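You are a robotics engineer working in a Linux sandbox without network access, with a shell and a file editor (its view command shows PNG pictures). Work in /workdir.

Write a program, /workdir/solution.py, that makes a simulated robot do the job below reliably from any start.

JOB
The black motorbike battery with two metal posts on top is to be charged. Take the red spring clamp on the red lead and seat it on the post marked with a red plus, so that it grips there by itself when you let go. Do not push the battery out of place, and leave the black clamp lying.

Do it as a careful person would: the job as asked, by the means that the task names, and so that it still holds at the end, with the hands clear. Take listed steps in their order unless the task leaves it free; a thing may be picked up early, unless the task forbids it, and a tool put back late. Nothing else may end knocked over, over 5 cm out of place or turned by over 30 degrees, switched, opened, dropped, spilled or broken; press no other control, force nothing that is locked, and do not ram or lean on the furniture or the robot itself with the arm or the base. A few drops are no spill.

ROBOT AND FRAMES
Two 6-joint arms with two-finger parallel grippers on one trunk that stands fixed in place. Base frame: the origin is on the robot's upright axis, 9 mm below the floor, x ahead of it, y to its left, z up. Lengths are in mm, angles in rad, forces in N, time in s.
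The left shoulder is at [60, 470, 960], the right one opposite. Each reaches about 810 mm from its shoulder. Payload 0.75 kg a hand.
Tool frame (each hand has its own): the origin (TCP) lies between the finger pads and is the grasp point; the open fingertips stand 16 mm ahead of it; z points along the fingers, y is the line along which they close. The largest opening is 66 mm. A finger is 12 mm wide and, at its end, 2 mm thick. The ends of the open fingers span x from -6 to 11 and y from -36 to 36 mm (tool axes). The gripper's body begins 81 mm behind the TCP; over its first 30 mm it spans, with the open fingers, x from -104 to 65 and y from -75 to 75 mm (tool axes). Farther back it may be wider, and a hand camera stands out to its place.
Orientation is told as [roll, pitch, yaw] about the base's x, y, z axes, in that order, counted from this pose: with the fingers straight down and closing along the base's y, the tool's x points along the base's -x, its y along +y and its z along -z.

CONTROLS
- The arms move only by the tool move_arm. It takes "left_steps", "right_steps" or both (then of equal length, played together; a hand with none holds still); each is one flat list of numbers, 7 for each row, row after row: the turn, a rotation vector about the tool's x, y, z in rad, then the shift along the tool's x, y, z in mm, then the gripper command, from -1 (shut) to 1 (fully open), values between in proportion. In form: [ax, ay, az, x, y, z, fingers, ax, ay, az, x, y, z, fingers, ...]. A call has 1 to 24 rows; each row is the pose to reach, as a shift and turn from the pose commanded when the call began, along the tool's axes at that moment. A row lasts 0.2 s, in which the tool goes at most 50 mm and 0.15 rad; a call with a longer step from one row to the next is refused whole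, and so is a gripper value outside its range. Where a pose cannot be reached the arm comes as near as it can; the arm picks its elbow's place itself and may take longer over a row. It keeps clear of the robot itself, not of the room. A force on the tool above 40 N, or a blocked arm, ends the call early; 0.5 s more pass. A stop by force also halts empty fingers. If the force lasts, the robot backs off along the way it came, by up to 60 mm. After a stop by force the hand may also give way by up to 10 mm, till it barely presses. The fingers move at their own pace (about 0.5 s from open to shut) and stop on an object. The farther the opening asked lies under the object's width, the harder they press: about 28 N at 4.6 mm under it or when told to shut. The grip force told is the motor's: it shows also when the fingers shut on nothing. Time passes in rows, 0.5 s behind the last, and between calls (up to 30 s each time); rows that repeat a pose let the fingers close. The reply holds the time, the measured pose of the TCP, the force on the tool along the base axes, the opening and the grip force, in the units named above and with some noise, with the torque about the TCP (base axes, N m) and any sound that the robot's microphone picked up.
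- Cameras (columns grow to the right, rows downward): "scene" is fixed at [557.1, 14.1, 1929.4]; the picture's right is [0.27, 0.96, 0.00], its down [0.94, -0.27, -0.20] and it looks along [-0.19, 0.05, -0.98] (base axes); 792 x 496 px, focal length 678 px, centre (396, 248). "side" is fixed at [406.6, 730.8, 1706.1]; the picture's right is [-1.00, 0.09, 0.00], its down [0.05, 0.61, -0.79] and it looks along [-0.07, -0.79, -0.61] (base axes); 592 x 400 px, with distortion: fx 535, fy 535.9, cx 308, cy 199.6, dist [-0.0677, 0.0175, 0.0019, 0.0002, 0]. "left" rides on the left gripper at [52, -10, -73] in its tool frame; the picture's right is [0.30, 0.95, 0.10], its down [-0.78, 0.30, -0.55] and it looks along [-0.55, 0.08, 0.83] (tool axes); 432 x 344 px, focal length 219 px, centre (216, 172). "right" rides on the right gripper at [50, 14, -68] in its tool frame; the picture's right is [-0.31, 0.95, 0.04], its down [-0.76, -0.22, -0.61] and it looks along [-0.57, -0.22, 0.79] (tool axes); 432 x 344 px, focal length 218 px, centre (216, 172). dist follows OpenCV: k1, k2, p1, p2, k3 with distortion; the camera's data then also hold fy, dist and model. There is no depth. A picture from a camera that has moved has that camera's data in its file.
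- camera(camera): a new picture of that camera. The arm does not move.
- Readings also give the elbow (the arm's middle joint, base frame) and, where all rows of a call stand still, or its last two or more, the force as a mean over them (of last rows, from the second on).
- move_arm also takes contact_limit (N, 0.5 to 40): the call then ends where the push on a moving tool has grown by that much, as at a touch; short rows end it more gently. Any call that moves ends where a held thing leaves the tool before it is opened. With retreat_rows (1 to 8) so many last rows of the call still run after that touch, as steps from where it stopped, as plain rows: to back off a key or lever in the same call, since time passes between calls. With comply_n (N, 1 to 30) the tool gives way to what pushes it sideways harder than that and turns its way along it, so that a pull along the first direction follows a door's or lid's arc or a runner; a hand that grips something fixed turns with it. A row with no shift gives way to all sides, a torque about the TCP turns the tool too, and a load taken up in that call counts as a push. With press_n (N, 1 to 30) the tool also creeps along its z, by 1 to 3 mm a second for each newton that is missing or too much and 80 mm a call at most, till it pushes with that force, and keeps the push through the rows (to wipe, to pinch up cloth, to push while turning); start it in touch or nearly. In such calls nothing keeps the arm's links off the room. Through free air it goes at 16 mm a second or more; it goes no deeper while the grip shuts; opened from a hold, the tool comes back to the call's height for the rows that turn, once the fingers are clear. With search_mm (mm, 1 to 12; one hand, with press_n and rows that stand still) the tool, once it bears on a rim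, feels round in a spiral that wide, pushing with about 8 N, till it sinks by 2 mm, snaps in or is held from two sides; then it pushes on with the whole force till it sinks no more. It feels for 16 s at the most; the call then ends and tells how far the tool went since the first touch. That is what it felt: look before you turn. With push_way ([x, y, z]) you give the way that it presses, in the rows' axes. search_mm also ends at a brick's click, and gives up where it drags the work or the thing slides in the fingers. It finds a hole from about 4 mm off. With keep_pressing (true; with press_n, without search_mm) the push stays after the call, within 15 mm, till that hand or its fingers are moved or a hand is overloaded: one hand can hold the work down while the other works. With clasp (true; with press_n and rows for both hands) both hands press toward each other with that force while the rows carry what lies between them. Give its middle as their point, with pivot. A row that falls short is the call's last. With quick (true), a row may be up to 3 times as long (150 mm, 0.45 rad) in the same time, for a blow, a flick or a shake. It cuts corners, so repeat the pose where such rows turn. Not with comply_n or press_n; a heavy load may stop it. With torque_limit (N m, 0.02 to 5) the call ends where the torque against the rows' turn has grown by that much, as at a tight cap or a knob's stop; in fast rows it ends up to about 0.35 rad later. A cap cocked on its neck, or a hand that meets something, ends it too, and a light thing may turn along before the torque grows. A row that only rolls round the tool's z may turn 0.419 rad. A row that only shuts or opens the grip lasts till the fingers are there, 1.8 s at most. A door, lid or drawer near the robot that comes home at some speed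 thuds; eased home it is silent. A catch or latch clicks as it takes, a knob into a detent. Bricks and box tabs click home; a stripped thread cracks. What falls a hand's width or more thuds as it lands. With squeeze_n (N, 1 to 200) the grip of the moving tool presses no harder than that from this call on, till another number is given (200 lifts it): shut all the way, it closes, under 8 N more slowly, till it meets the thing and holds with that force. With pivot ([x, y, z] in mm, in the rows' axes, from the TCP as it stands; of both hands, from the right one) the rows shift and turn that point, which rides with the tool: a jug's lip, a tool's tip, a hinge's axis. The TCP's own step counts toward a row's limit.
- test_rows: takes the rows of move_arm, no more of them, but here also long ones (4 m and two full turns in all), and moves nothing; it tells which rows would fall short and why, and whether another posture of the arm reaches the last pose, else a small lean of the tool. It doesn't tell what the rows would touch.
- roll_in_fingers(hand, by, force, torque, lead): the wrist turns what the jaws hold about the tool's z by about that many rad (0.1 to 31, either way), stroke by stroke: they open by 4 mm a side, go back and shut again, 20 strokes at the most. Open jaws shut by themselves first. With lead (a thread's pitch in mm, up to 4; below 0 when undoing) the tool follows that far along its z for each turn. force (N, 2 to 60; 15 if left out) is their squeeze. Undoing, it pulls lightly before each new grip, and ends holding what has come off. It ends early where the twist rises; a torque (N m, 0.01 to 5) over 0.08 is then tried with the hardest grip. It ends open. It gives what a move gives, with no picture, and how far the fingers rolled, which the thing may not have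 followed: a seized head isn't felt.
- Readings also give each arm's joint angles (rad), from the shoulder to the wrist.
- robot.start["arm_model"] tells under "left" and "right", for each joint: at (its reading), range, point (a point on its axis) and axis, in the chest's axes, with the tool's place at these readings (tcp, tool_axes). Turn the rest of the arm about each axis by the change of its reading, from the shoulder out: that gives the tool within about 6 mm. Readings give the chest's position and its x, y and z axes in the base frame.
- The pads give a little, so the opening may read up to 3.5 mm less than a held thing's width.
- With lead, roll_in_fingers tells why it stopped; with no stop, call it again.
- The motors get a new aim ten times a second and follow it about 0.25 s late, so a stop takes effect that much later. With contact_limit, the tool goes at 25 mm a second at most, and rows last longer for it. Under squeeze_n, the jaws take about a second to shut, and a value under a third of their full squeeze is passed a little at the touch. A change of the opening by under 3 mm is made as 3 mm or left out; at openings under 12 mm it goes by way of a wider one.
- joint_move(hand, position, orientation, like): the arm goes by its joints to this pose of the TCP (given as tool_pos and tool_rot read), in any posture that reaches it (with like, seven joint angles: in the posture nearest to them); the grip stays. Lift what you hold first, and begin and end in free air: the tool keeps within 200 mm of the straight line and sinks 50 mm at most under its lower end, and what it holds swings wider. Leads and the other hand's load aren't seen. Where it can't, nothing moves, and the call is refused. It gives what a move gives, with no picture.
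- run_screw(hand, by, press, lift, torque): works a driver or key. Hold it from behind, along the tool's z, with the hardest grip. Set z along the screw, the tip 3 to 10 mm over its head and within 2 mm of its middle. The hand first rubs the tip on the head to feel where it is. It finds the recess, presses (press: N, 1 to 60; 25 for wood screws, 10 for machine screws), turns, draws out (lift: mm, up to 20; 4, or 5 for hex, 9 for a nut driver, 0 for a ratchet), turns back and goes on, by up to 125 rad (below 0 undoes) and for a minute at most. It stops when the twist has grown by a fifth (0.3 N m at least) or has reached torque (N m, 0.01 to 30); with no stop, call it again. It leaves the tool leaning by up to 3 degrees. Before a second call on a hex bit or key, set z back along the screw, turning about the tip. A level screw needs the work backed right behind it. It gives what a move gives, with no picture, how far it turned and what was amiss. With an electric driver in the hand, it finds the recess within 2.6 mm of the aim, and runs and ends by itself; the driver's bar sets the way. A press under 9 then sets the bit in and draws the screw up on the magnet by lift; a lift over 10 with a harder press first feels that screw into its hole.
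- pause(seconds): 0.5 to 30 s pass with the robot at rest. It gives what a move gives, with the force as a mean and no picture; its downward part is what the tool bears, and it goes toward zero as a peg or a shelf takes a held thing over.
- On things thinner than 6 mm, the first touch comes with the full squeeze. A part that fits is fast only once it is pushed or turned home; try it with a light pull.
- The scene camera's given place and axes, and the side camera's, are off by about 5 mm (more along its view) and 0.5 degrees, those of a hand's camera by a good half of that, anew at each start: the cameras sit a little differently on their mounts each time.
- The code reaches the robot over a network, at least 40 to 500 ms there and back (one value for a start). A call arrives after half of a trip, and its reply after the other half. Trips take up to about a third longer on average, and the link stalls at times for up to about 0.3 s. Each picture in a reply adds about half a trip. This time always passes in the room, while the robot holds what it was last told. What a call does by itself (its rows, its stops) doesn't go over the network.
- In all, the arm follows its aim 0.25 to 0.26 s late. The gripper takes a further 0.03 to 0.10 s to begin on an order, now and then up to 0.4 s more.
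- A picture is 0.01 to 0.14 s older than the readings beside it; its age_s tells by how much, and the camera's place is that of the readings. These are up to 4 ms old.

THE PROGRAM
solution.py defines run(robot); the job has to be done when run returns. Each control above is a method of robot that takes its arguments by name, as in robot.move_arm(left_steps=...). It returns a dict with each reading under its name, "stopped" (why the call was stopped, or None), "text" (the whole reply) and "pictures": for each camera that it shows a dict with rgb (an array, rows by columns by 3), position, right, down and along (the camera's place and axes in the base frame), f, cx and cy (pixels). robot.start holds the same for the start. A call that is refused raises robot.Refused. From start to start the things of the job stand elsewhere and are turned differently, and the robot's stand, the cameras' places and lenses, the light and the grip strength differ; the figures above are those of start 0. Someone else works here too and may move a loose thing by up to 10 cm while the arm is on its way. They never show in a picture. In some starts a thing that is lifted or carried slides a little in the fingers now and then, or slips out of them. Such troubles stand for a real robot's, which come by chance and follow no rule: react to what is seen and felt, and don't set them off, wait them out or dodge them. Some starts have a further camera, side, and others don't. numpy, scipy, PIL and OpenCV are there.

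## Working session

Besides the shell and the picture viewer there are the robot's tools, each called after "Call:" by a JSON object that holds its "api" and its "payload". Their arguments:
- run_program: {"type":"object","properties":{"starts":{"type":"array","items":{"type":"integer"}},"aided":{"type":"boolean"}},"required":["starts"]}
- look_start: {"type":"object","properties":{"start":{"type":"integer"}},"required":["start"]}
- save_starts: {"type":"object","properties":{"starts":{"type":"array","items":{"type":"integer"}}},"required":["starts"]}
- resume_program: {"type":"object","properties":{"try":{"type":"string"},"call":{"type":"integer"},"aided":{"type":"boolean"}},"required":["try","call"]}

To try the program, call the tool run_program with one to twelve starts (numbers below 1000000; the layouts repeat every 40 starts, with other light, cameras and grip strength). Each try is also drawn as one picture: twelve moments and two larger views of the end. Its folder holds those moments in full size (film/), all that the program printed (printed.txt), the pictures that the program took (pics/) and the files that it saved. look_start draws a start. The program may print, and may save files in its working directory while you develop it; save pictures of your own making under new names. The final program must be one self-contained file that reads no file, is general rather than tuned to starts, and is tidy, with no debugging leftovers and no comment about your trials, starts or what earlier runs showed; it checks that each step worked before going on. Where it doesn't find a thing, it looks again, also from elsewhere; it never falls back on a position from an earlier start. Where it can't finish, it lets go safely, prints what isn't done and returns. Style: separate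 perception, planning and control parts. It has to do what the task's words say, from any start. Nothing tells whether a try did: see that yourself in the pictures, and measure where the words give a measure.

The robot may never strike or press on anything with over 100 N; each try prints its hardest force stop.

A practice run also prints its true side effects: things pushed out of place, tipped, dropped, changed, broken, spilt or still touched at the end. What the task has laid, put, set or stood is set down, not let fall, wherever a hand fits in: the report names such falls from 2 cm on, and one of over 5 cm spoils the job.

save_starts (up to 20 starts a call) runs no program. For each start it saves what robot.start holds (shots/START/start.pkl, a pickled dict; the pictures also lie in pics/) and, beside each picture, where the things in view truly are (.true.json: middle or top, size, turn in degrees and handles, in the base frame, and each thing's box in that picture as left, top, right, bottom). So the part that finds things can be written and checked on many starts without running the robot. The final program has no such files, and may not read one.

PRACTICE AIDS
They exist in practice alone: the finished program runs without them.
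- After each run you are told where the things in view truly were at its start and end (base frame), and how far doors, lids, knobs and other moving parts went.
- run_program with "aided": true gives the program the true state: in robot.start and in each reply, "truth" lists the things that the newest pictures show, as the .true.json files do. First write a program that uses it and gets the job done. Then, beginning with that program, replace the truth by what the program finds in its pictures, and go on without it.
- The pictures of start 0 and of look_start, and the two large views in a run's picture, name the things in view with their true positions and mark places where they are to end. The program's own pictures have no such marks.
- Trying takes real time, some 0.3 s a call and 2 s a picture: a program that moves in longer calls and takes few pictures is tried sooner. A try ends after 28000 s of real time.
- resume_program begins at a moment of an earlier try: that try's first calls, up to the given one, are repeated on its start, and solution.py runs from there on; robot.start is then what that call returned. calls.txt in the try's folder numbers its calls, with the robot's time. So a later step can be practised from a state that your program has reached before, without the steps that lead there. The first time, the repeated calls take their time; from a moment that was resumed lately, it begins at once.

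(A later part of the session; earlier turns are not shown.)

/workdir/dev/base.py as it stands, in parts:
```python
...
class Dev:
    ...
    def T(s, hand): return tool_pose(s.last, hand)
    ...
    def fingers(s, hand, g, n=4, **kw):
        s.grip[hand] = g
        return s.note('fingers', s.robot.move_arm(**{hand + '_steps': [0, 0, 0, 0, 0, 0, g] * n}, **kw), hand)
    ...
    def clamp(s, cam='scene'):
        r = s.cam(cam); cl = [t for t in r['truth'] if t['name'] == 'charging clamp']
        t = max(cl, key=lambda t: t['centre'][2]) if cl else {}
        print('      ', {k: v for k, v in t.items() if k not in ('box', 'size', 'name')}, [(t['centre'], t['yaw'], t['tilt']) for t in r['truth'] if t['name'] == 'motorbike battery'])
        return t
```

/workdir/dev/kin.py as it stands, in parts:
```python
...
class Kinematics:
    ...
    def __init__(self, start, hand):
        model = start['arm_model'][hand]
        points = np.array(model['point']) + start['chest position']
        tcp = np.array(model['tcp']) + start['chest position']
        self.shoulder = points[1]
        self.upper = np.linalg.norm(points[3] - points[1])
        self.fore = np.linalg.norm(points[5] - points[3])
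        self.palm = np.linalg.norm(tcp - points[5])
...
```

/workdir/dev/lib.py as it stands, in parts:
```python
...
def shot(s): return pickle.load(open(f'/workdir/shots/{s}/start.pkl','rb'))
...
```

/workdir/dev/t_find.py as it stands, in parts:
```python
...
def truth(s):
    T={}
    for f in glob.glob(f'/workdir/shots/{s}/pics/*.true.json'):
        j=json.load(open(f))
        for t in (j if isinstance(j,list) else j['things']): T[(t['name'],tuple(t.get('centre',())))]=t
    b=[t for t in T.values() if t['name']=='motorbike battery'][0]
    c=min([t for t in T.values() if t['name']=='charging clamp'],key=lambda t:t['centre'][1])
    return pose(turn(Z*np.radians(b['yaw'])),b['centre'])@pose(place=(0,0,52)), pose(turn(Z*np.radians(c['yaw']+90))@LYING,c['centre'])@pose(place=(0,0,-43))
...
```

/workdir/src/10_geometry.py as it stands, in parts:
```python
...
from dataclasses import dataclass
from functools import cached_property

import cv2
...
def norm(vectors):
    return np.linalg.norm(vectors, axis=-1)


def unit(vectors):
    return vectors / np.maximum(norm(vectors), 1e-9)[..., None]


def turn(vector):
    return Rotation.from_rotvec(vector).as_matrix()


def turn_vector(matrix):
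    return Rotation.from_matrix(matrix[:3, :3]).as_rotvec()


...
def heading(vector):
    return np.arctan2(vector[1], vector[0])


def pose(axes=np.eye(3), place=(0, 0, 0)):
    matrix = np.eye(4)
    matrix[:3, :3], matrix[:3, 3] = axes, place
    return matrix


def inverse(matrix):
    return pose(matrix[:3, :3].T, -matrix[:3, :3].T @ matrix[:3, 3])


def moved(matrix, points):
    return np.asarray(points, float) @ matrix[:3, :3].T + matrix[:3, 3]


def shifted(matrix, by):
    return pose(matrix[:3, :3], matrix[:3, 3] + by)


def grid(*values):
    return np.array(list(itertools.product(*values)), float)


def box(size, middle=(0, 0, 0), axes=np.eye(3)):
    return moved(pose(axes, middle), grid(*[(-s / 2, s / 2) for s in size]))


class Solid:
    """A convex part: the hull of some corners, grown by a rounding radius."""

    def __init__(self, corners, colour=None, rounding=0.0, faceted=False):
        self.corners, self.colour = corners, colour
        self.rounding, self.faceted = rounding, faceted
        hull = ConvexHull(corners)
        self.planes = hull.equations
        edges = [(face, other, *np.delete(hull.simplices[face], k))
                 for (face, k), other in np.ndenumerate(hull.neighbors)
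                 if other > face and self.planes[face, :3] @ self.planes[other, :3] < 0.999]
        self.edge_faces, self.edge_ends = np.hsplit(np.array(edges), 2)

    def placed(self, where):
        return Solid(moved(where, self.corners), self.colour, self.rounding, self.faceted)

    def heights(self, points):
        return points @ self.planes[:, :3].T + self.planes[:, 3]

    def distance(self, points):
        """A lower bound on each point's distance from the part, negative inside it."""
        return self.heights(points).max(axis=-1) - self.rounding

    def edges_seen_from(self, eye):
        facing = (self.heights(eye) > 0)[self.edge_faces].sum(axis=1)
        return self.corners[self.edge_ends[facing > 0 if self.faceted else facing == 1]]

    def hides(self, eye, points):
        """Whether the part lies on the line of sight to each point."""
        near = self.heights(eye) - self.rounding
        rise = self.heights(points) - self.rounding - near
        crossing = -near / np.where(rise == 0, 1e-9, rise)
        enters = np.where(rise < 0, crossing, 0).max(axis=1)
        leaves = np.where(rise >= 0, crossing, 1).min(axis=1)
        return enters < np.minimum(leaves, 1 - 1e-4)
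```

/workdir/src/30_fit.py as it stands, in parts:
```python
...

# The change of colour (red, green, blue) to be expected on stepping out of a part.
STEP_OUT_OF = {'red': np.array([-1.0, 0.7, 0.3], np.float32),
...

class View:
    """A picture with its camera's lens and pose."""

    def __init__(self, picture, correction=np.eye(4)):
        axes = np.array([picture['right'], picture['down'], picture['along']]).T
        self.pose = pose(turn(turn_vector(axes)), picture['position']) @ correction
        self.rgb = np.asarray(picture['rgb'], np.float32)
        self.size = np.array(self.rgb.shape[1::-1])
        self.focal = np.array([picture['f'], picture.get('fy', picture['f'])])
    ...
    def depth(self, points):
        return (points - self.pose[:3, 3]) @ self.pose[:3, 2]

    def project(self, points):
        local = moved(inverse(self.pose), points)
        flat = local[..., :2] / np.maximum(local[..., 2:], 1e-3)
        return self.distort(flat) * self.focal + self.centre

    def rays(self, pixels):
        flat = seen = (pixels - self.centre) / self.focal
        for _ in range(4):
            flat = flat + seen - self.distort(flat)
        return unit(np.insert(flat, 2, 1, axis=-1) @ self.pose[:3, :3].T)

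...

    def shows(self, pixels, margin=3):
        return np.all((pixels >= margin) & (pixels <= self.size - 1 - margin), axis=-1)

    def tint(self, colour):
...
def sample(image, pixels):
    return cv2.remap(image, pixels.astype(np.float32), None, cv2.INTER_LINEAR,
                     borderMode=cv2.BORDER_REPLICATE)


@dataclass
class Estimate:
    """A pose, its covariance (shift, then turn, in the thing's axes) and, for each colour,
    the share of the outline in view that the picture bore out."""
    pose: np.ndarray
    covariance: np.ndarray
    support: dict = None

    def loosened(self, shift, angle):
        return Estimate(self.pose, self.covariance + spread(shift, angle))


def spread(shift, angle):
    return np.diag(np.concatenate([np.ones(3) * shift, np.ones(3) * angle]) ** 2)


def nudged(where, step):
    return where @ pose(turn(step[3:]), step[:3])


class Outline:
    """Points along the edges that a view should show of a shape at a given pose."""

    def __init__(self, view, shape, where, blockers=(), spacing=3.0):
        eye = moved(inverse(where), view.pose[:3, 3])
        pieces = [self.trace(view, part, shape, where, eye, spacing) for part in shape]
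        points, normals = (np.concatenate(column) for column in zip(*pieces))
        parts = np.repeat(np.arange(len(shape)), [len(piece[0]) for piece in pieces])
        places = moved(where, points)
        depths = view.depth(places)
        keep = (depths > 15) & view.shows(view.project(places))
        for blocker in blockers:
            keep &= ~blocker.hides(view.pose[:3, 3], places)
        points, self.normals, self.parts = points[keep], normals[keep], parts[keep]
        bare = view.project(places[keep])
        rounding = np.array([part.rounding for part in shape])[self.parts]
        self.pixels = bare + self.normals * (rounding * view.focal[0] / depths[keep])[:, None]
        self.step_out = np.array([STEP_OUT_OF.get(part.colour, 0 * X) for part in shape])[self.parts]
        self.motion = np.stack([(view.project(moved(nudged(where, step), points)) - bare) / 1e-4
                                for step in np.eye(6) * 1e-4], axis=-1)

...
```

View /tmp/a.png

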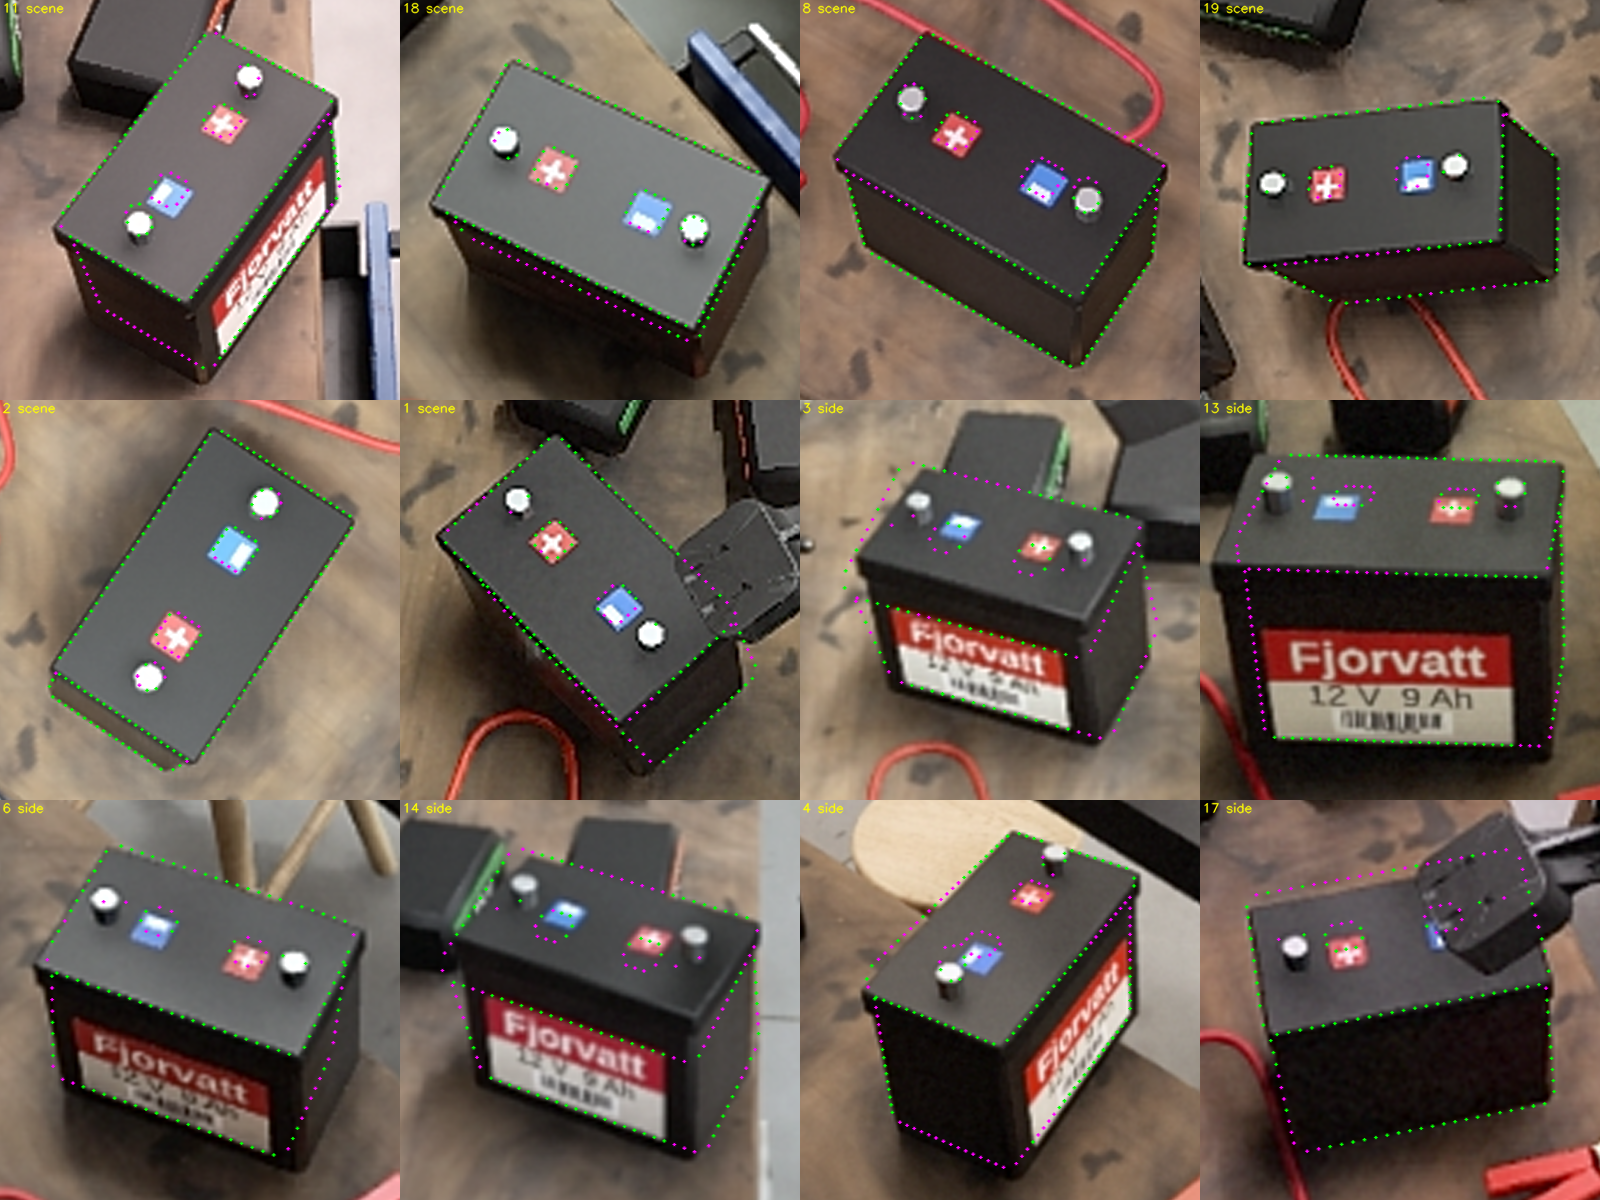

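```bash
cd /workdir && python - <<'EOF'
s=open('src/10_geometry.py').read()
s=s.replace("from functools import cached_property\n","")
s=s.replace('''    def __init__(self, corners, colour=None, rounding=0.0, faceted=False):
        self.corners, self.colour = corners, colour
        self.rounding, self.faceted = rounding, faceted
''','''    def __init__(self, corners, finish=None, rounding=0.0):
        self.corners, self.finish, self.rounding = corners, finish, rounding
''')
s=s.replace("self.colour, self.rounding, self.faceted)","self.finish, self.rounding)")
s=s.replace('''    def edges_seen_from(self, eye):
        facing = (self.heights(eye) > 0)[self.edge_faces].sum(axis=1)
        return self.corners[self.edge_ends[facing > 0 if self.faceted else facing == 1]]
''','''    def silhouette(self, eye):
        facing = (self.heights(eye) > 0)[self.edge_faces].sum(axis=1)
        return self.corners[self.edge_ends[facing == 1]]
''')
open('src/10_geometry.py','w').write(s)
EOF
cat > src/20_shapes.py <<'EOF'
# ==================================================================================================
# Shapes
# ==================================================================================================

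# Clamp frame: origin on the jaw's end face, z towards the handles, y across them, x up as it lies.
JAW_THICKNESS, JAW_WIDTH, JAW_LENGTH = 18.0, 22.0, 24.5
LYING = turn(Y * (np.pi / 2 + 0.07)) @ turn(Z * np.pi)

# Battery frame: origin in the middle of the lid, x towards the plus post, z up.
BATTERY_HEIGHT = 120.0
POST_TOP = np.array([53.6, 0.0, 16.0])

# Tool frame: origin between the pads, z along the fingers, y as they close, x to the camera's side.
FINGERTIP = np.array([3.3, 0.0, 16.2])
FULL_OPENING = 66.0


@dataclass(eq=False)
class Finish:
    """How a part looks: the change of red, green and blue on stepping out of it (all zero: any
    change), how much its outline counts, and its colour where that is a telling one."""
    step_out: tuple
    weight: float
    colour: str = None


COPPER = Finish((0, 0, 0), 1.0)
HANDLE = Finish((-1, 0.7, 0.3), 1.0, 'red')
CASE = Finish((0.4, 0.4, 0.2), 0.4)
POST = Finish((0, 0, 0), 1.5)
PLUS = Finish((-1, 0.2, 0.1), 2.0, 'red')
MINUS = Finish((0.3, 0, -1), 2.0, 'blue')
FINGER = Finish((0.6, 0.4, 0.2), 1.0)


def rounded_box(size, middle, finish, rounding, axes=np.eye(3)):
    return Solid(box(np.subtract(size, 2 * rounding), middle, axes), finish, rounding)


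def clamp_shape():
    jaw = rounded_box((JAW_THICKNESS, JAW_WIDTH, JAW_LENGTH), Z * JAW_LENGTH / 2, COPPER, 3.0)
    handles = [rounded_box((9.6, 15.7, 61.0), (0, 11.0 * side, 54.2), HANDLE, 2.8,
                           turn(-0.16 * side * X)) for side in (1, -1)]
    return [jaw, *handles]


def battery_shape():
    shape = [rounded_box((150, 87.3, 17.5), (0, 0, -8.75), CASE, 1.0),
             rounded_box((146.4, 83.7, 105), (0, 0, 52.5 - BATTERY_HEIGHT), CASE, 1.0)]
    post = np.array([[radius * np.cos(angle), radius * np.sin(angle), height]
                     for angle in np.arange(8) * np.pi / 4
                     for radius, height in ((6.7, 0), (6.7, 14.6), (5.2, 15.7))])
    for side, mark in ((1, PLUS), (-1, MINUS)):
        shape.append(Solid(post + side * POST_TOP[0] * X, POST))
        shape.append(Solid(box((18.9, 18.9, 0.1), (side * POST_TOP[0] / 2, 0, 0.6)), mark))
    return shape


def finger_shape(opening, rounding=0.0):
    """The two wedge-shaped fingers."""
    tip = grid((-1.8, 8.4), (0, 0.4), [FINGERTIP[2]])
    root = tip + 75 * grid((-0.302, 0.229), (0.07, 0.36), [-1])
    corners = np.vstack([tip, root]) + Y * opening / 2
    return [Solid(corners * (1, side, 1), FINGER, rounding) for side in (1, -1)]


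def placed(shape, where):
    return [part.placed(where) for part in shape]


CLAMP, BATTERY = clamp_shape(), battery_shape()


EOF
python - <<'EOF'
s=open('/workdir/src/30_fit.py').read()
a=s.index("# The change of colour");b=s.index("class View")
s=s[:a]+"\n"+s[b:]
a=s.index("@dataclass\nclass Estimate")
s=s[:a]+'''@dataclass
class Estimate:
    """A pose, its covariance (shift, then turn, in the thing's axes) and, for each finish,
    the share of the outline in view that the picture bore out."""
    pose: np.ndarray
    covariance: np.ndarray
    support: dict = None


def spread(shift, angle):
    return np.diag(np.concatenate([np.ones(3) * shift, np.ones(3) * angle]) ** 2)


def nudged(where, step):
    return where @ pose(turn(step[3:]), step[:3])


class Outline:
    """Points along the edges that a view should show of a shape at a given pose."""

    def __init__(self, view, shape, where, blockers=()):
        pieces = [self.trace(view, part, shape, where) for part in shape]
        points, normals = (np.concatenate(column) for column in zip(*pieces))
        parts = np.repeat(shape, [len(piece[0]) for piece in pieces])
        places = moved(where, points)
        depths = view.depth(places)
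        keep = view.shows(places, blockers)
        points, self.normals, parts = points[keep], normals[keep], parts[keep]
        bare = view.project(places[keep])
        rounding = np.array([part.rounding for part in parts]) * view.focal[0] / depths[keep]
        self.pixels = bare + self.normals * rounding[:, None]
        self.finishes = np.array([part.finish for part in parts])
        self.weights = np.array([finish.weight for finish in self.finishes])
        self.step_out = np.array([finish.step_out for finish in self.finishes], np.float32)
        self.motion = np.stack([(view.project(moved(nudged(where, step), points)) - bare) / 1e-4
                                for step in np.eye(6) * 1e-4], axis=-1)

    @staticmethod
    def trace(view, part, shape, where, spacing=3.0):
        """A part's edge points that stand out from the other parts, and their normals in the view."""
        eye = moved(inverse(where), view.pose[:3, 3])
        edges = part.silhouette(eye)
        ends = view.project(moved(where, edges))
        counts = np.minimum(norm(ends[:, 1] - ends[:, 0]) / spacing + 0.3, 40).astype(int)
        edge = np.repeat(np.arange(len(edges)), counts)
        share = np.concatenate([np.zeros(0), *[(np.arange(n) + 0.8) / (n + 0.6) for n in counts]])
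        along = edges[edge, 1] - edges[edge, 0]
        points = edges[edge, 0] + along * share[:, None]
        inward = unit(part.corners.mean(axis=0) - points)
        here, ahead, inside = (view.project(moved(where, points + 0.01 * step))
                               for step in (0, unit(along), inward))
        normals = unit((ahead - here)[:, ::-1] * [1, -1])
        normals *= np.where(np.sum(normals * (inside - here), axis=1) > 0, -1, 1)[:, None]
        lost = np.zeros(len(points), bool)
        for other in shape:
            if other is not part:
                beyond = 10 if other.finish is part.finish else 1
                lost |= other.hides(eye, eye + beyond * (points - eye))
        return points[~lost], normals[~lost]

    def contrast(self, change):
        """How strongly colour changes across the outline (..., point, rgb) look like its edge."""
        expected = np.maximum(np.sum(change * self.step_out, axis=-1), 0)
        return np.where(self.step_out.any(axis=1), expected, 0.6 * norm(change))

    def measure(self, view, reach):
        """For each point, how far out the picture's edge lies (px), and whether there is one."""
        offsets = np.arange(-np.ceil(reach) - 1, np.ceil(reach) + 1.1, 0.5)
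        across = self.pixels + offsets[:, None, None] * self.normals
        tangents = self.normals[:, ::-1] * [1, -1]
        profile = np.mean([sample(view.rgb, across + k * tangents) for k in (-1, 0, 1)], axis=0)
        contrast, offsets = self.contrast(profile[2:] - profile[:-2]), offsets[2:-2]
        before, middle, after = contrast[:-2], contrast[1:-1], contrast[2:]
        merit = np.sqrt(middle) * np.exp(-0.7 * (offsets[:, None] / reach) ** 2)
        merit *= (middle >= before) & (middle > after) & (middle > 4)
        best = merit.argmax(axis=0), np.arange(len(self.pixels))
        bend = np.maximum(2 * middle[best] - before[best] - after[best], 1e-6)
        fraction = np.clip((after[best] - before[best]) / (2 * bend), -0.5, 0.5)
        return offsets[best[0]] + 0.5 * fraction, merit[best] > 0


def search_pose(view, shape, guess, blockers=()):
    """The pose within a guess's spread whose outline lies best on the picture's edges."""
    random = np.random.default_rng(0)
    root = np.linalg.cholesky(guess.covariance)
    outline = Outline(view, shape, guess.pose, blockers)
    if len(outline.pixels) < 10:
        return guess.pose
    trials = 1.2 * random.standard_normal((3000, 6))
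    for blur, jitter in ((2.5, 0.4), (2.0, 0.25), (1.5, 0.15), (1.2, 0.08), (1.0, 0.04), (1.0, 0)):
        soft = cv2.GaussianBlur(view.rgb, (0, 0), blur)
        pixels = outline.pixels + np.einsum('pij,tj->tpi', outline.motion @ root, trials)
        step = blur * outline.normals
        contrast = outline.contrast(sample(soft, pixels + step) - sample(soft, pixels - step))
        score = contrast / (contrast + 30) @ outline.weights - 0.3 * np.sum(trials ** 2, axis=1)
        best = trials[np.argsort(-score)[:40]]
        trials = np.vstack([best, best.repeat(20, axis=0) + random.normal(0, jitter, (800, 6))])
    return nudged(guess.pose, root @ best[0])


def fit_pose(view, shape, guess, blockers=()):
    """Refine a guess by laying the shape's outline on the picture's edges."""
    where = search_pose(view, shape, guess, blockers)
    prior = np.linalg.inv(guess.covariance)
    support = {part.finish: 0.0 for part in shape}
    for reach in (3, 3, 2.5, 2, 2, 1.5, 1.5):
        outline = Outline(view, shape, where, blockers)
        if len(outline.pixels) < 10:
            return Estimate(guess.pose, guess.covariance, support)
        offsets, found = outline.measure(view, reach)
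        slopes = np.einsum('pi,pij->pj', outline.normals, outline.motion)
        change = inverse(guess.pose) @ where
        pull = prior @ np.concatenate([change[:3, 3], turn_vector(change)])
        step = np.zeros(6)
        for _ in range(4):
            misfit = (offsets - slopes @ step) / (0.3 * reach)
            weights = found * outline.weights / (1 + misfit ** 2)
            information = prior + (slopes.T * weights) @ slopes
            step = np.linalg.solve(information, slopes.T @ (weights * offsets) - pull)
        where = nudged(where, step)
    agrees = found & (np.abs(offsets - slopes @ step) < 1.0)
    for finish in support:
        own = outline.finishes == finish
        support[finish] = agrees[own].sum() / max(own.sum(), 6)
    return Estimate(where, np.linalg.inv(information), support)


'''
s=s.replace('''    def shows(self, pixels, margin=3):
        return np.all((pixels >= margin) & (pixels <= self.size - 1 - margin), axis=-1)
''','''    def shows(self, points, blockers=(), margin=3):
        pixels = self.project(points)
        seen = np.all((pixels >= margin) & (pixels <= self.size - 1 - margin), axis=-1)
        seen &= self.depth(points) > 15
        for blocker in blockers:
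            seen &= ~blocker.hides(self.pose[:3, 3], points)
        return seen
''')
a=s.index("    def rays(");b=s.index("    def shows(")
s=s[:a]+s[b:]
open('/workdir/src/30_fit.py','w').write(s)
s=open('/workdir/src/10_geometry.py').read()
s=s.replace("crossing, 0).max(axis=1)","crossing, 0).max(axis=-1)").replace("crossing, 1).min(axis=1)","crossing, 1).min(axis=-1)")
open('/workdir/src/10_geometry.py','w').write(s)
EOF
cat > src/35_find.py <<'EOF'
def colour_matches(view, shape, resting, middle, radius, count=3, cell=2.5):
    """Poses near a point, on its level, at which the shape's red and blue parts suit the view."""
    steps = np.arange(-radius, radius, cell)
    places = np.dstack(np.meshgrid(steps, steps, 0)) + middle
    pixels, seen = view.project(places), view.shows(places)
    tints = {colour: np.clip(sample(view.tint(colour), pixels), 0, 0.5) * seen
             for colour in {part.finish.colour for part in shape} - {None}}
    steps = np.arange(-40, 41) * cell
    window = np.dstack(np.meshgrid(steps, steps, 0))
    turns = [turn(Z * yaw) @ resting for yaw in np.arange(48) * np.pi / 24]
    best, best_turn = np.zeros(seen.shape), np.zeros(seen.shape, int)
    for index, axes in enumerate(turns):
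        scores = []
        for colour, tint in tints.items():
            away = np.min([part.distance(window @ axes) for part in shape
                           if part.finish.colour == colour], axis=0)
            inside, around = away < 1.5, (away > 3) & (away < 12)
            scores.append(cv2.filter2D(tint, -1, inside / inside.sum() - around / around.sum(),
                                       borderType=cv2.BORDER_CONSTANT))
        score = np.min(scores, axis=0)
        best_turn[score > best] = index
        best = np.maximum(best, score)
    matches = []
    least = max(0.05, 0.6 * best.max())
    while len(matches) < count and best.max() > least:
        peak = np.unravel_index(best.argmax(), best.shape)
        matches.append(pose(turns[best_turn[peak]], places[peak]))
        best[norm(places - places[peak]) < 40] = 0
    return matches


def likeness(view, shape, where, blockers=()):
    """From 0 to 1: how far each coloured finish has its colour inside its outline and not outside."""
    outline = Outline(view, shape, where, blockers)
    if len(outline.pixels) < 20:
        return 0.0
    step = outline.normals * np.clip(1.5 * view.focal[0] / abs(view.depth(where[:3, 3])), 1, 3)
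    shares = []
    for finish in {part.finish for part in shape if part.finish.colour}:
        inside, outside = sample(view.tint(finish.colour), outline.pixels + [-step, 2 * step])
        own = outline.finishes == finish
        shares.append(np.sum(own & (inside > 0.1) & (outside < 0.6 * inside)) / max(own.sum(), 8))
    return min(shares)


def candidates(view, shape, resting, middle, radius, depth_spread, tilt, blockers=()):
    """Fitted poses at which the shape may rest near a point."""
    for where in colour_matches(view, shape, resting, middle, radius):
        sight = np.append(unit(moved(inverse(where), view.pose[:3, 3])) * depth_spread, 0 * X)
        guess = Estimate(where, spread(2.5, tilt) + np.outer(sight, sight))
        yield fit_pose(view, shape, guess, blockers)


EOF
cd dev && python - <<'EOF'
s=open('t_find.py').read().split("if __name__")[0]
s+='''if __name__=='__main__':
  def show(v,sh,e,T):
    D=e.pose[:3,3]-T[:3,3];a=turn_vector(inverse(T)@e.pose)*57.3
    good=norm(D)<60 and norm(a)<20
    return (f'{D.round()} {norm(a):.0f}deg' if good else 'false')+f' L{likeness(v,sh,e.pose):.2f} S'+'/'.join(f'{x:.1f}' for x in e.support.values())
  for s in range(20):
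    d=shot(s);B,C=truth(s)
    for cam in ('scene','side'):
        if cam not in d['pictures']: continue
        v=View(d['pictures'][cam])
        print(s,cam,'B',*[show(v,BATTERY,e,B) for e in candidates(v,BATTERY,np.eye(3),np.array([450,0,1000]),850,30,(.02,.02,.06))],
         '| C',*[show(v,CLAMP,e,C) for e in candidates(v,CLAMP,LYING,B[:3,3]-Z*111,600,12,.06)])
'''
open('t_find.py','w').write(s)
EOF
python t_find.py
```

```text
0 scene B [2. 8. 3.] 0deg L1.00 S0.6/0.9/1.0/1.0 | C [ 8.  4. -2.] 1deg L0.79 S0.9/0.9 false L0.25 S0.6/0.3 false L0.36 S0.4/0.3
0 side B [ 3. -5. -6.] 2deg L0.89 S0.7/0.8/1.0/1.0 | C [4. 1. 1.] 3deg L0.67 S0.8/0.7 false L0.50 S0.5/0.6 false L0.41 S0.1/0.4
1 scene B [ 0.  6. 13.] 1deg L0.92 S0.6/0.9/1.0/1.0 | C [ 1.  1. -1.] 1deg L0.79 S0.9/0.9 false L0.33 S0.2/0.2 false L0.26 S0.4/0.1
1 side B [11.  2.  5.] 1deg L0.50 S0.5/0.3/1.0/1.0 false L0.25 S0.2/0.2/0.3/0.5 | C [ 7. -1.  0.] 1deg L0.63 S0.9/0.8 false L0.54 S0.6/0.5 false L0.33 S0.2/0.3
2 scene B [-11.   5.   7.] 1deg L1.00 S1.0/0.8/1.0/1.0 | C [-10.   4.   1.] 1deg L0.79 S0.9/0.9 false L0.32 S0.2/0.3 false L0.23 S0.1/0.1
2 side B [ 1. -6. 10.] 0deg L1.00 S0.9/0.9/1.0/1.0 false L0.43 S0.3/0.1/0.6/0.9 | C [-3. -3. -2.] 1deg L0.72 S1.0/0.9 false L0.31 S0.5/0.4 false L0.23 S0.3/0.3
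3 scene B [-1. -6.  2.] 2deg L1.00 S0.8/0.8/1.0/1.0 | C [ 4. -5. -6.] 2deg L0.59 S1.0/0.7 false L0.38 S0.4/0.3 false L0.23 S0.4/0.2
3 side B [-0.  1.  4.] 0deg L0.75 S0.8/0.9/1.0/1.0 | C [ 0. -5. -3.] 2deg L0.67 S0.9/0.8 false L0.45 S0.7/0.6 false L0.42 S0.7/0.4
4 scene B [ 3. -0. 14.] 0deg L1.00 S0.9/0.8/1.0/1.0 | C [ 6. -0.  3.] 1deg L0.81 S1.0/0.9 false L0.48 S0.5/0.6 false L0.12 S0.4/0.2
4 side B [7. 5. 4.] 0deg L1.00 S0.9/0.9/1.0/1.0 | C [6. 3. 1.] 2deg L0.71 S1.0/1.0 false L0.42 S0.8/0.3 false L0.17 S0.2/0.1
5 scene B [-11. -17.   2.] 2deg L1.00 S1.0/1.0/1.0/1.0 | C [ -7. -20.  -0.] 1deg L0.78 S1.0/0.9 false L0.37 S0.1/0.3 false L0.22 S0.2/0.2
5 side B [ 0.  4. 10.] 1deg L1.00 S0.8/0.8/1.0/1.0 false L0.75 S0.3/0.1/0.6/1.0 false L0.17 S0.3/0.2/0.2/1.0 | C false L0.44 S0.4/0.3 false L0.25 S0.1/0.2 false L0.30 S0.4/0.1
6 scene B [-0.  4. 10.] 1deg L1.00 S0.9/0.8/1.0/1.0 | C [ 3.  4. -1.] 1deg L0.82 S0.8/0.9 false L0.27 S0.5/0.3 false L0.26 S0.0/0.2
6 side B [ 9. 10.  7.] 0deg L0.92 S0.9/1.0/1.0/1.0 | C [ 6.  6. -0.] 2deg L0.74 S1.0/0.9 false L0.41 S0.5/0.5 false L0.42 S0.3/0.3
7 scene B [-1.  4. 14.] 0deg L1.00 S0.9/0.6/1.0/0.9 | C [-2.  2. -2.] 1deg L0.50 S0.9/0.7 false L0.31 S0.3/0.2 false L0.15 S0.0/0.1
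7 side B [-0.  7.  8.] 1deg L0.90 S0.8/0.8/1.0/0.9 | C [-3. -1. -4.] 1deg L0.66 S1.0/0.9 false L0.44 S0.8/0.6 false L0.40 S0.6/0.5
8 scene B [-8. -3.  8.] 0deg L1.00 S1.0/0.9/1.0/1.0 | C [-5. -1. -1.] 1deg L0.77 S1.0/0.9 false L0.06 S0.0/0.1 false L0.41 S0.4/0.4
8 side B [ 4. -1. -1.] 1deg L1.00 S0.9/0.8/1.0/1.0 false L0.25 S0.1/0.3/0.6/0.4 | C [ 5. -1. -1.] 1deg L0.67 S1.0/0.9 false L0.47 S0.9/0.6 false L0.38 S0.7/0.4
9 scene B [ -4. -12.  15.] 1deg L0.88 S0.9/0.9/1.0/1.0 | C [-3. -8. -2.] 1deg L0.80 S1.0/0.9 false L0.39 S0.7/0.6 false L0.28 S0.3/0.2
9 side B [-4. -3. -4.] 2deg L0.62 S0.7/0.8/1.0/1.0 | C [0. 3. 2.] 1deg L0.69 S1.0/0.9 false L0.39 S0.5/0.4 false L0.37 S0.6/0.2
10 scene B [11.  1.  8.] 1deg L1.00 S0.8/0.9/1.0/1.0 | C [15.  0. -2.] 1deg L0.80 S1.0/1.0 false L0.54 S0.1/0.4 false L0.26 S0.7/0.3
10 side B [7. 7. 3.] 1deg L1.00 S0.7/0.9/1.0/1.0 | C [ 8.  5. -1.] 1deg L0.73 S0.9/0.8 false L0.34 S0.4/0.3 false L0.24 S0.3/0.2
11 scene B [-1. -2.  5.] 0deg L0.88 S0.8/1.0/1.0/1.0 false L0.19 S0.2/0.5/0.5/0.6 false L0.12 S0.2/0.4/0.4/0.4 | C [ 0. -5.  1.] 2deg L0.76 S1.0/0.9 false L0.31 S0.6/0.4 false L0.31 S0.6/0.3
11 side B [ 2.  2. -2.] 1deg L0.62 S0.8/0.8/1.0/1.0 false L0.00 S0.2/0.5/0.2/0.4 false L0.14 S0.2/0.4/0.4/0.6 | C false L0.23 S0.4/0.2 false L0.07 S0.0/0.1 false L0.23 S0.1/0.2
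12 scene B [ 7.  1. 11.] 0deg L1.00 S0.7/0.9/1.0/1.0 | C [ 7. -3.  4.] 1deg L0.71 S0.9/0.9 false L0.33 S0.6/0.4 false L0.17 S0.2/0.2
12 side B [ 1. -8.  1.] 1deg L0.90 S0.7/0.9/1.0/1.0 | C false L0.05 S0.0/0.1 false L0.00 S0.4/0.1 false L0.14 S0.0/0.2
13 scene B [-1. -2.  8.] 1deg L1.00 S0.9/0.8/1.0/1.0 | C [-1. -4. -1.] 2deg L0.78 S0.9/0.8 false L0.33 S0.2/0.3 false L0.28 S0.1/0.2
13 side B [0. 5. 4.] 1deg L1.00 S0.6/1.0/1.0/1.0 | C [ 0. -3. -2.] 2deg L0.73 S1.0/0.9 false L0.29 S0.6/0.3 false L0.35 S0.2/0.2
14 scene B [7. 3. 9.] 0deg L0.86 S0.8/0.8/1.0/1.0 false L0.19 S0.3/0.2/0.4/0.9 | C [ 6. -1. -4.] 1deg L0.71 S0.6/1.0 false L0.39 S0.5/0.5 false L0.32 S0.6/0.3
14 side B [-5.  5.  2.] 1deg L0.80 S0.8/0.9/1.0/1.0 | C [-3.  2. -4.] 1deg L0.68 S0.9/0.8 false L0.41 S0.5/0.6 false L0.41 S0.1/0.4
15 scene B [-2.  3. 10.] 1deg L1.00 S0.9/0.8/1.0/1.0 | C [ 0.  3. -0.] 1deg L0.81 S0.8/0.9 false L0.48 S0.6/0.5
15 side B [4. 7. 7.] 1deg L1.00 S0.7/1.0/1.0/1.0 | C [4. 6. 1.] 2deg L0.67 S1.0/0.9 false L0.22 S0.2/0.3 false L0.00 S0.2/0.1
16 scene B [-1. -7.  9.] 1deg L1.00 S1.0/0.9/1.0/1.0 | C [ 3. -8. -1.] 1deg L0.80 S1.0/0.9 false L0.47 S0.6/0.5 false L0.50 S0.4/0.5
16 side B [-4.  2.  7.] 1deg L1.00 S0.9/0.6/1.0/1.0 | C [-2. -5. -3.] 1deg L0.64 S1.0/0.9 false L0.44 S0.3/0.6 false L0.28 S0.2/0.3
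17 scene B [-10.   6.  14.] 0deg L1.00 S0.9/0.9/1.0/1.0 | C [-6.  6.  2.] 1deg L0.81 S0.9/0.9 false L0.38 S0.4/0.2 false L0.30 S0.4/0.3
17 side B [ 7. 12. 20.] 1deg L0.40 S0.7/0.7/1.0/0.7 | C [ 3. -3. -3.] 1deg L0.68 S1.0/0.8 false L0.42 S0.4/0.5 false L0.10 S0.0/0.1
18 scene B [4. 8. 8.] 0deg L1.00 S0.8/1.0/1.0/1.0 | C [4. 6. 0.] 1deg L0.78 S0.9/0.9 false L0.23 S0.2/0.3 false L0.23 S0.3/0.2
18 side B [-1. -0.  2.] 1deg L1.00 S0.7/1.0/1.0/1.0 | C [-1. -3. -3.] 2deg L0.73 S0.9/0.8 false L0.40 S0.5/0.5 false L0.23 S0.2/0.2
19 scene B [-5.  1.  8.] 1deg L0.83 S0.6/0.9/1.0/1.0 | C [1. 1. 1.] 2deg L0.72 S0.9/0.9 false L0.42 S0.5/0.4 false L0.21 S0.4/0.1
19 side B [-5.  7. 12.] 0deg L0.75 S0.7/0.7/1.0/1.0 | C [-8.  3.  4.] 2deg L0.67 S1.0/0.8 false L0.50 S0.4/0.5 false L0.03 S0.0/0.1
```

```bash
cd /workdir && sed -i 's/POST_TOP = np.array(\[53.6/POST_TOP = np.array([53.9/; s/box((18.9, 18.9, 0.1)/box((19.1, 19.1, 0.1)/' src/20_shapes.py && cat > src/50_plan.py <<'EOF'
# ==================================================================================================
# Planning
# ==================================================================================================


class Kinematics:
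    """One arm: waist, shoulder, elbow, forearm roll, wrist bend and hand roll, all zero with the
    arm stretched out ahead. The limits keep the wrist bent, away from its singular posture."""
    AXES = (Z, Y, Y, X, Y, X)
    LOWEST = np.array([-2.9, -3.0, 0.2, -2.9, 0.3, -2.95])
    HIGHEST = np.array([2.9, -0.2, 2.8, 2.9, 2.15, 2.95])

    def __init__(self, start, side):
        model = start['arm_model'][side]
        points = np.array([*model['point'], model['tcp']]) + start['chest position']
        self.shoulder = points[1]
        self.upper, self.fore, self.palm = norm(np.diff(points[1::2], axis=0))

    def chain(self, joints):
        """The tool's pose, and each joint's axis and place."""
        turned, place = np.eye(3), self.shoulder
        axes, places = [], []
        for axis, angle, link in zip(self.AXES, joints, (0, self.upper, self.fore, 0, 0, self.palm)):
            axes.append(turned @ axis)
            places.append(place)
            turned = turned @ turn(axis * angle)
            place = place + turned[:, 0] * link
        return pose(turned @ turn(Y * np.pi / 2), place), np.array(axes), np.array(places)

    def tool(self, joints):
        return self.chain(joints)[0]

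    def jacobian(self, joints):
        tool, axes, places = self.chain(joints)
        return np.hstack([np.cross(axes, tool[:3, 3] - places), axes]).T

    def joints(self, tool):
        """The joint angles for a tool pose; out of reach, the elbow comes out straight."""
        wrist = tool[:3, 3] - self.palm * tool[:3, 2] - self.shoulder
        upper, fore = self.upper, self.fore
        elbow = np.arccos(np.clip((wrist @ wrist - upper**2 - fore**2) / (2 * upper * fore), -1, 1))
        lift = (-np.arcsin(unit(wrist)[2])
                - np.arctan2(fore * np.sin(elbow), upper + fore * np.cos(elbow)))
        forearm = turn(Z * heading(wrist)) @ turn(Y * (lift + elbow))
        hand = forearm.T @ tool[:3, :3] @ turn(-Y * np.pi / 2)
        return np.array([heading(wrist), lift, elbow, np.arctan2(hand[1, 0], -hand[2, 0]),
                         np.arccos(np.clip(hand[0, 0], -1, 1)), np.arctan2(hand[0, 1], hand[0, 2])])

    def reaches(self, tool):
        joints = self.joints(tool)
        return np.all((joints > self.LOWEST) & (joints < self.HIGHEST))


def hand_points(opening):
    """Points on the hand's surface, in the tool frame: fingers, rail, camera, bracket and wrist."""
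    def span(low, high):
        return np.linspace(low, high, 2 + int(abs(high - low) // 15))
    finger = finger_shape(opening)[0].corners
    half = np.vstack([np.linspace(finger[:4], finger[4:], 7).reshape(-1, 3),
                      grid(span(-25, 26), span(opening / 2, opening / 2 + 30), [-70]),
                      grid(span(-34, 34), span(0, 35), (-81, -108)),
                      grid(span(-27, 27), [55], (-81, -108)),
                      grid(span(-20, 20), [75], (-81, -95, -108)),
                      grid(span(40, 66), span(0, 28), (-63, -85)),
                      grid(span(-112, -35), span(0, 23), (-82, -135)),
                      grid(span(-32, 32), span(0, 34), span(-125, -215))])
    return np.vstack([half, half * (1, -1, 1)])


def clearance(points, obstacles):
    return min(obstacle.distance(points).min() for obstacle in obstacles)


def grasp_pose(tilt, lean, opening, along=5.5):
    """The tool's pose in the frame of the lying clamp."""
    axes = turn(Z * lean) @ turn(-Y * tilt) @ np.array([-Z, -Y, -X]).T
    height = 1.5 - JAW_THICKNESS / 2 + abs(np.sin(lean)) * opening / 2
    tip = np.array([height, height * np.tan(lean), along])
    return pose(axes, tip - axes @ FINGERTIP)


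EOF
cd dev && cat > t_plan.py <<'EOF'
__name__='x';exec(open('t_find.py').read())
for s in range(20):
    d=shot(s);B,C=truth(s);obs=placed(BATTERY,B)
    for h in ('left','right'):
        k=Kinematics(d,h);row=[]
        for tilt in (.45,.35,.25,.15,0,-.15):
            best=None
            for lean in (0,.1,-.1,.2,-.2,.3,-.3,.4,-.4,.5,-.5):
                T=C@grasp_pose(tilt,lean,40)
                if k.reaches(T) and k.reaches(shifted(T,Z*25)) and clearance(moved(T,hand_points(40)),obs)>10: best=(lean,k.joints(T)[2]);break
            n=[]
            for a in np.arange(36)*np.pi/18:
                T=B@pose(turn(Z*a),POST_TOP)@grasp_pose(tilt,0,40)
                if k.reaches(T) and k.joints(T)[2]>.7 and clearance(moved(T,hand_points(22)),obs[:2]+obs[4:])>8: n.append(a)
            row.append(f'{tilt}:'+(f'l{best[0]} e{best[1]:.2f}' if best else '--')+f' n{len(n)}')
        if any('l' in r for r in row): print(s,h,' | '.join(row))
EOF
python t_plan.py
```

```text
0 left 0.45:l-0.2 e0.48 n2 | 0.35:l-0.1 e0.49 n2 | 0.25:l0 e0.48 n4 | 0.15:l0 e0.63 n4 | 0:l0 e0.81 n0 | -0.15:l0 e0.96 n0
0 right 0.45:-- n3 | 0.35:l0.5 e0.52 n2 | 0.25:l0.4 e0.47 n3 | 0.15:l0.3 e0.39 n3 | 0:l0.2 e0.37 n0 | -0.15:l0.2 e0.58 n0
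1 right 0.45:l0 e0.97 n11 | 0.35:l0 e1.04 n11 | 0.25:l0 e1.11 n11 | 0.15:l0 e1.18 n11 | 0:l0 e1.28 n0 | -0.15:l0 e1.37 n0
2 left 0.45:l0 e0.84 n10 | 0.35:l0 e0.93 n11 | 0.25:l0 e1.02 n12 | 0.15:l0 e1.11 n13 | 0:l0 e1.24 n1 | -0.15:l0 e1.36 n0
3 left 0.45:l0 e1.25 n8 | 0.35:l0 e1.31 n8 | 0.25:l0 e1.36 n8 | 0.15:l0 e1.42 n10 | 0:l0 e1.50 n1 | -0.15:l0 e1.58 n0
3 right 0.45:-- n12 | 0.35:-- n12 | 0.25:-- n13 | 0.15:l0.5 e0.47 n13 | 0:l0.4 e0.44 n1 | -0.15:l0.3 e0.35 n0
4 left 0.45:l0 e0.35 n9 | 0.35:l0 e0.53 n9 | 0.25:l0 e0.67 n9 | 0.15:l0 e0.79 n10 | 0:l0 e0.95 n0 | -0.15:l0 e1.08 n0
5 left 0.45:l-0.2 e1.37 n3 | 0.35:l0 e1.34 n2 | 0.25:l0 e1.41 n3 | 0.15:l0 e1.48 n3 | 0:l0 e1.58 n0 | -0.15:l0 e1.68 n0
6 left 0.45:l-0.4 e1.12 n14 | 0.35:l-0.4 e1.22 n15 | 0.25:l-0.4 e1.31 n16 | 0.15:l-0.3 e1.33 n16 | 0:l-0.3 e1.46 n1 | -0.15:l-0.2 e1.51 n0
7 left 0.45:l0 e1.28 n4 | 0.35:l0 e1.34 n4 | 0.25:l0 e1.41 n4 | 0.15:l0 e1.47 n5 | 0:l0 e1.57 n0 | -0.15:l0 e1.66 n0
7 right 0.45:-- n6 | 0.35:-- n6 | 0.25:-- n8 | 0.15:-- n8 | 0:-- n0 | -0.15:l0.5 e0.37 n0
8 left 0.45:l-0.2 e1.43 n14 | 0.35:l-0.2 e1.49 n14 | 0.25:l-0.2 e1.55 n17 | 0.15:l0 e1.45 n16 | 0:l0 e1.53 n1 | -0.15:l0 e1.61 n0
9 left 0.45:l0 e1.33 n5 | 0.35:l0 e1.40 n4 | 0.25:l0 e1.47 n7 | 0.15:l0 e1.54 n7 | 0:l0 e1.64 n0 | -0.15:l0 e1.74 n0
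10 left 0.45:l-0.5 e0.37 n0 | 0.35:l-0.4 e0.46 n0 | 0.25:l-0.2 e0.35 n0 | 0.15:l-0.1 e0.41 n0 | 0:l0 e0.56 n0 | -0.15:l0 e0.79 n0
11 left 0.45:l-0.2 e0.41 n0 | 0.35:l-0.1 e0.45 n0 | 0.25:l0 e0.48 n1 | 0.15:l0 e0.64 n1 | 0:l0 e0.84 n0 | -0.15:l0 e1.00 n0
11 right 0.45:-- n19 | 0.35:-- n20 | 0.25:-- n20 | 0.15:-- n20 | 0:-- n1 | -0.15:l0.5 e0.42 n0
12 left 0.45:l0 e0.87 n6 | 0.35:l0 e0.95 n8 | 0.25:l0 e1.03 n8 | 0.15:l0 e1.10 n10 | 0:l0 e1.21 n0 | -0.15:l0 e1.30 n0
12 right 0.45:l0.4 e0.33 n8 | 0.35:l0.4 e0.52 n8 | 0.25:l0.3 e0.43 n10 | 0.15:l0.3 e0.57 n10 | 0:l0.2 e0.52 n0 | -0.15:l0.1 e0.45 n0
13 left 0.45:l-0.5 e1.12 n10 | 0.35:l-0.4 e1.12 n10 | 0.25:l-0.3 e1.11 n10 | 0.15:l-0.1 e0.98 n12 | 0:l0 e0.98 n1 | -0.15:l0 e1.09 n0
13 right 0.45:-- n13 | 0.35:-- n12 | 0.25:-- n13 | 0.15:-- n13 | 0:l0 e0.44 n1 | -0.15:l0 e0.62 n0
14 left 0.45:l0 e1.27 n10 | 0.35:l0 e1.33 n11 | 0.25:l0 e1.39 n13 | 0.15:l0 e1.44 n13 | 0:l0 e1.53 n1 | -0.15:l0 e1.61 n0
15 left 0.45:l0 e1.10 n3 | 0.35:l0 e1.18 n2 | 0.25:l0 e1.27 n2 | 0.15:l0 e1.35 n3 | 0:l0 e1.47 n0 | -0.15:l0 e1.58 n0
16 left 0.45:l0 e1.32 n12 | 0.35:l0 e1.37 n12 | 0.25:l0 e1.43 n14 | 0.15:l0 e1.49 n14 | 0:l0 e1.57 n1 | -0.15:l0 e1.65 n0
17 left 0.45:l-0.3 e1.27 n4 | 0.35:l-0.3 e1.34 n5 | 0.25:l-0.3 e1.41 n5 | 0.15:l-0.3 e1.48 n5 | 0:l-0.3 e1.58 n0 | -0.15:l-0.3 e1.66 n0
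18 left 0.45:l-0.4 e0.41 n0 | 0.35:l-0.3 e0.49 n0 | 0.25:l-0.1 e0.37 n0 | 0.15:l-0.1 e0.58 n0 | 0:l0 e0.69 n0 | -0.15:l0 e0.89 n0
19 right 0.45:l0.3 e0.38 n6 | 0.35:l0.3 e0.55 n6 | 0.25:l0.2 e0.49 n7 | 0.15:l0.1 e0.41 n8 | 0:l0 e0.38 n0 | -0.15:l0 e0.59 n0
```

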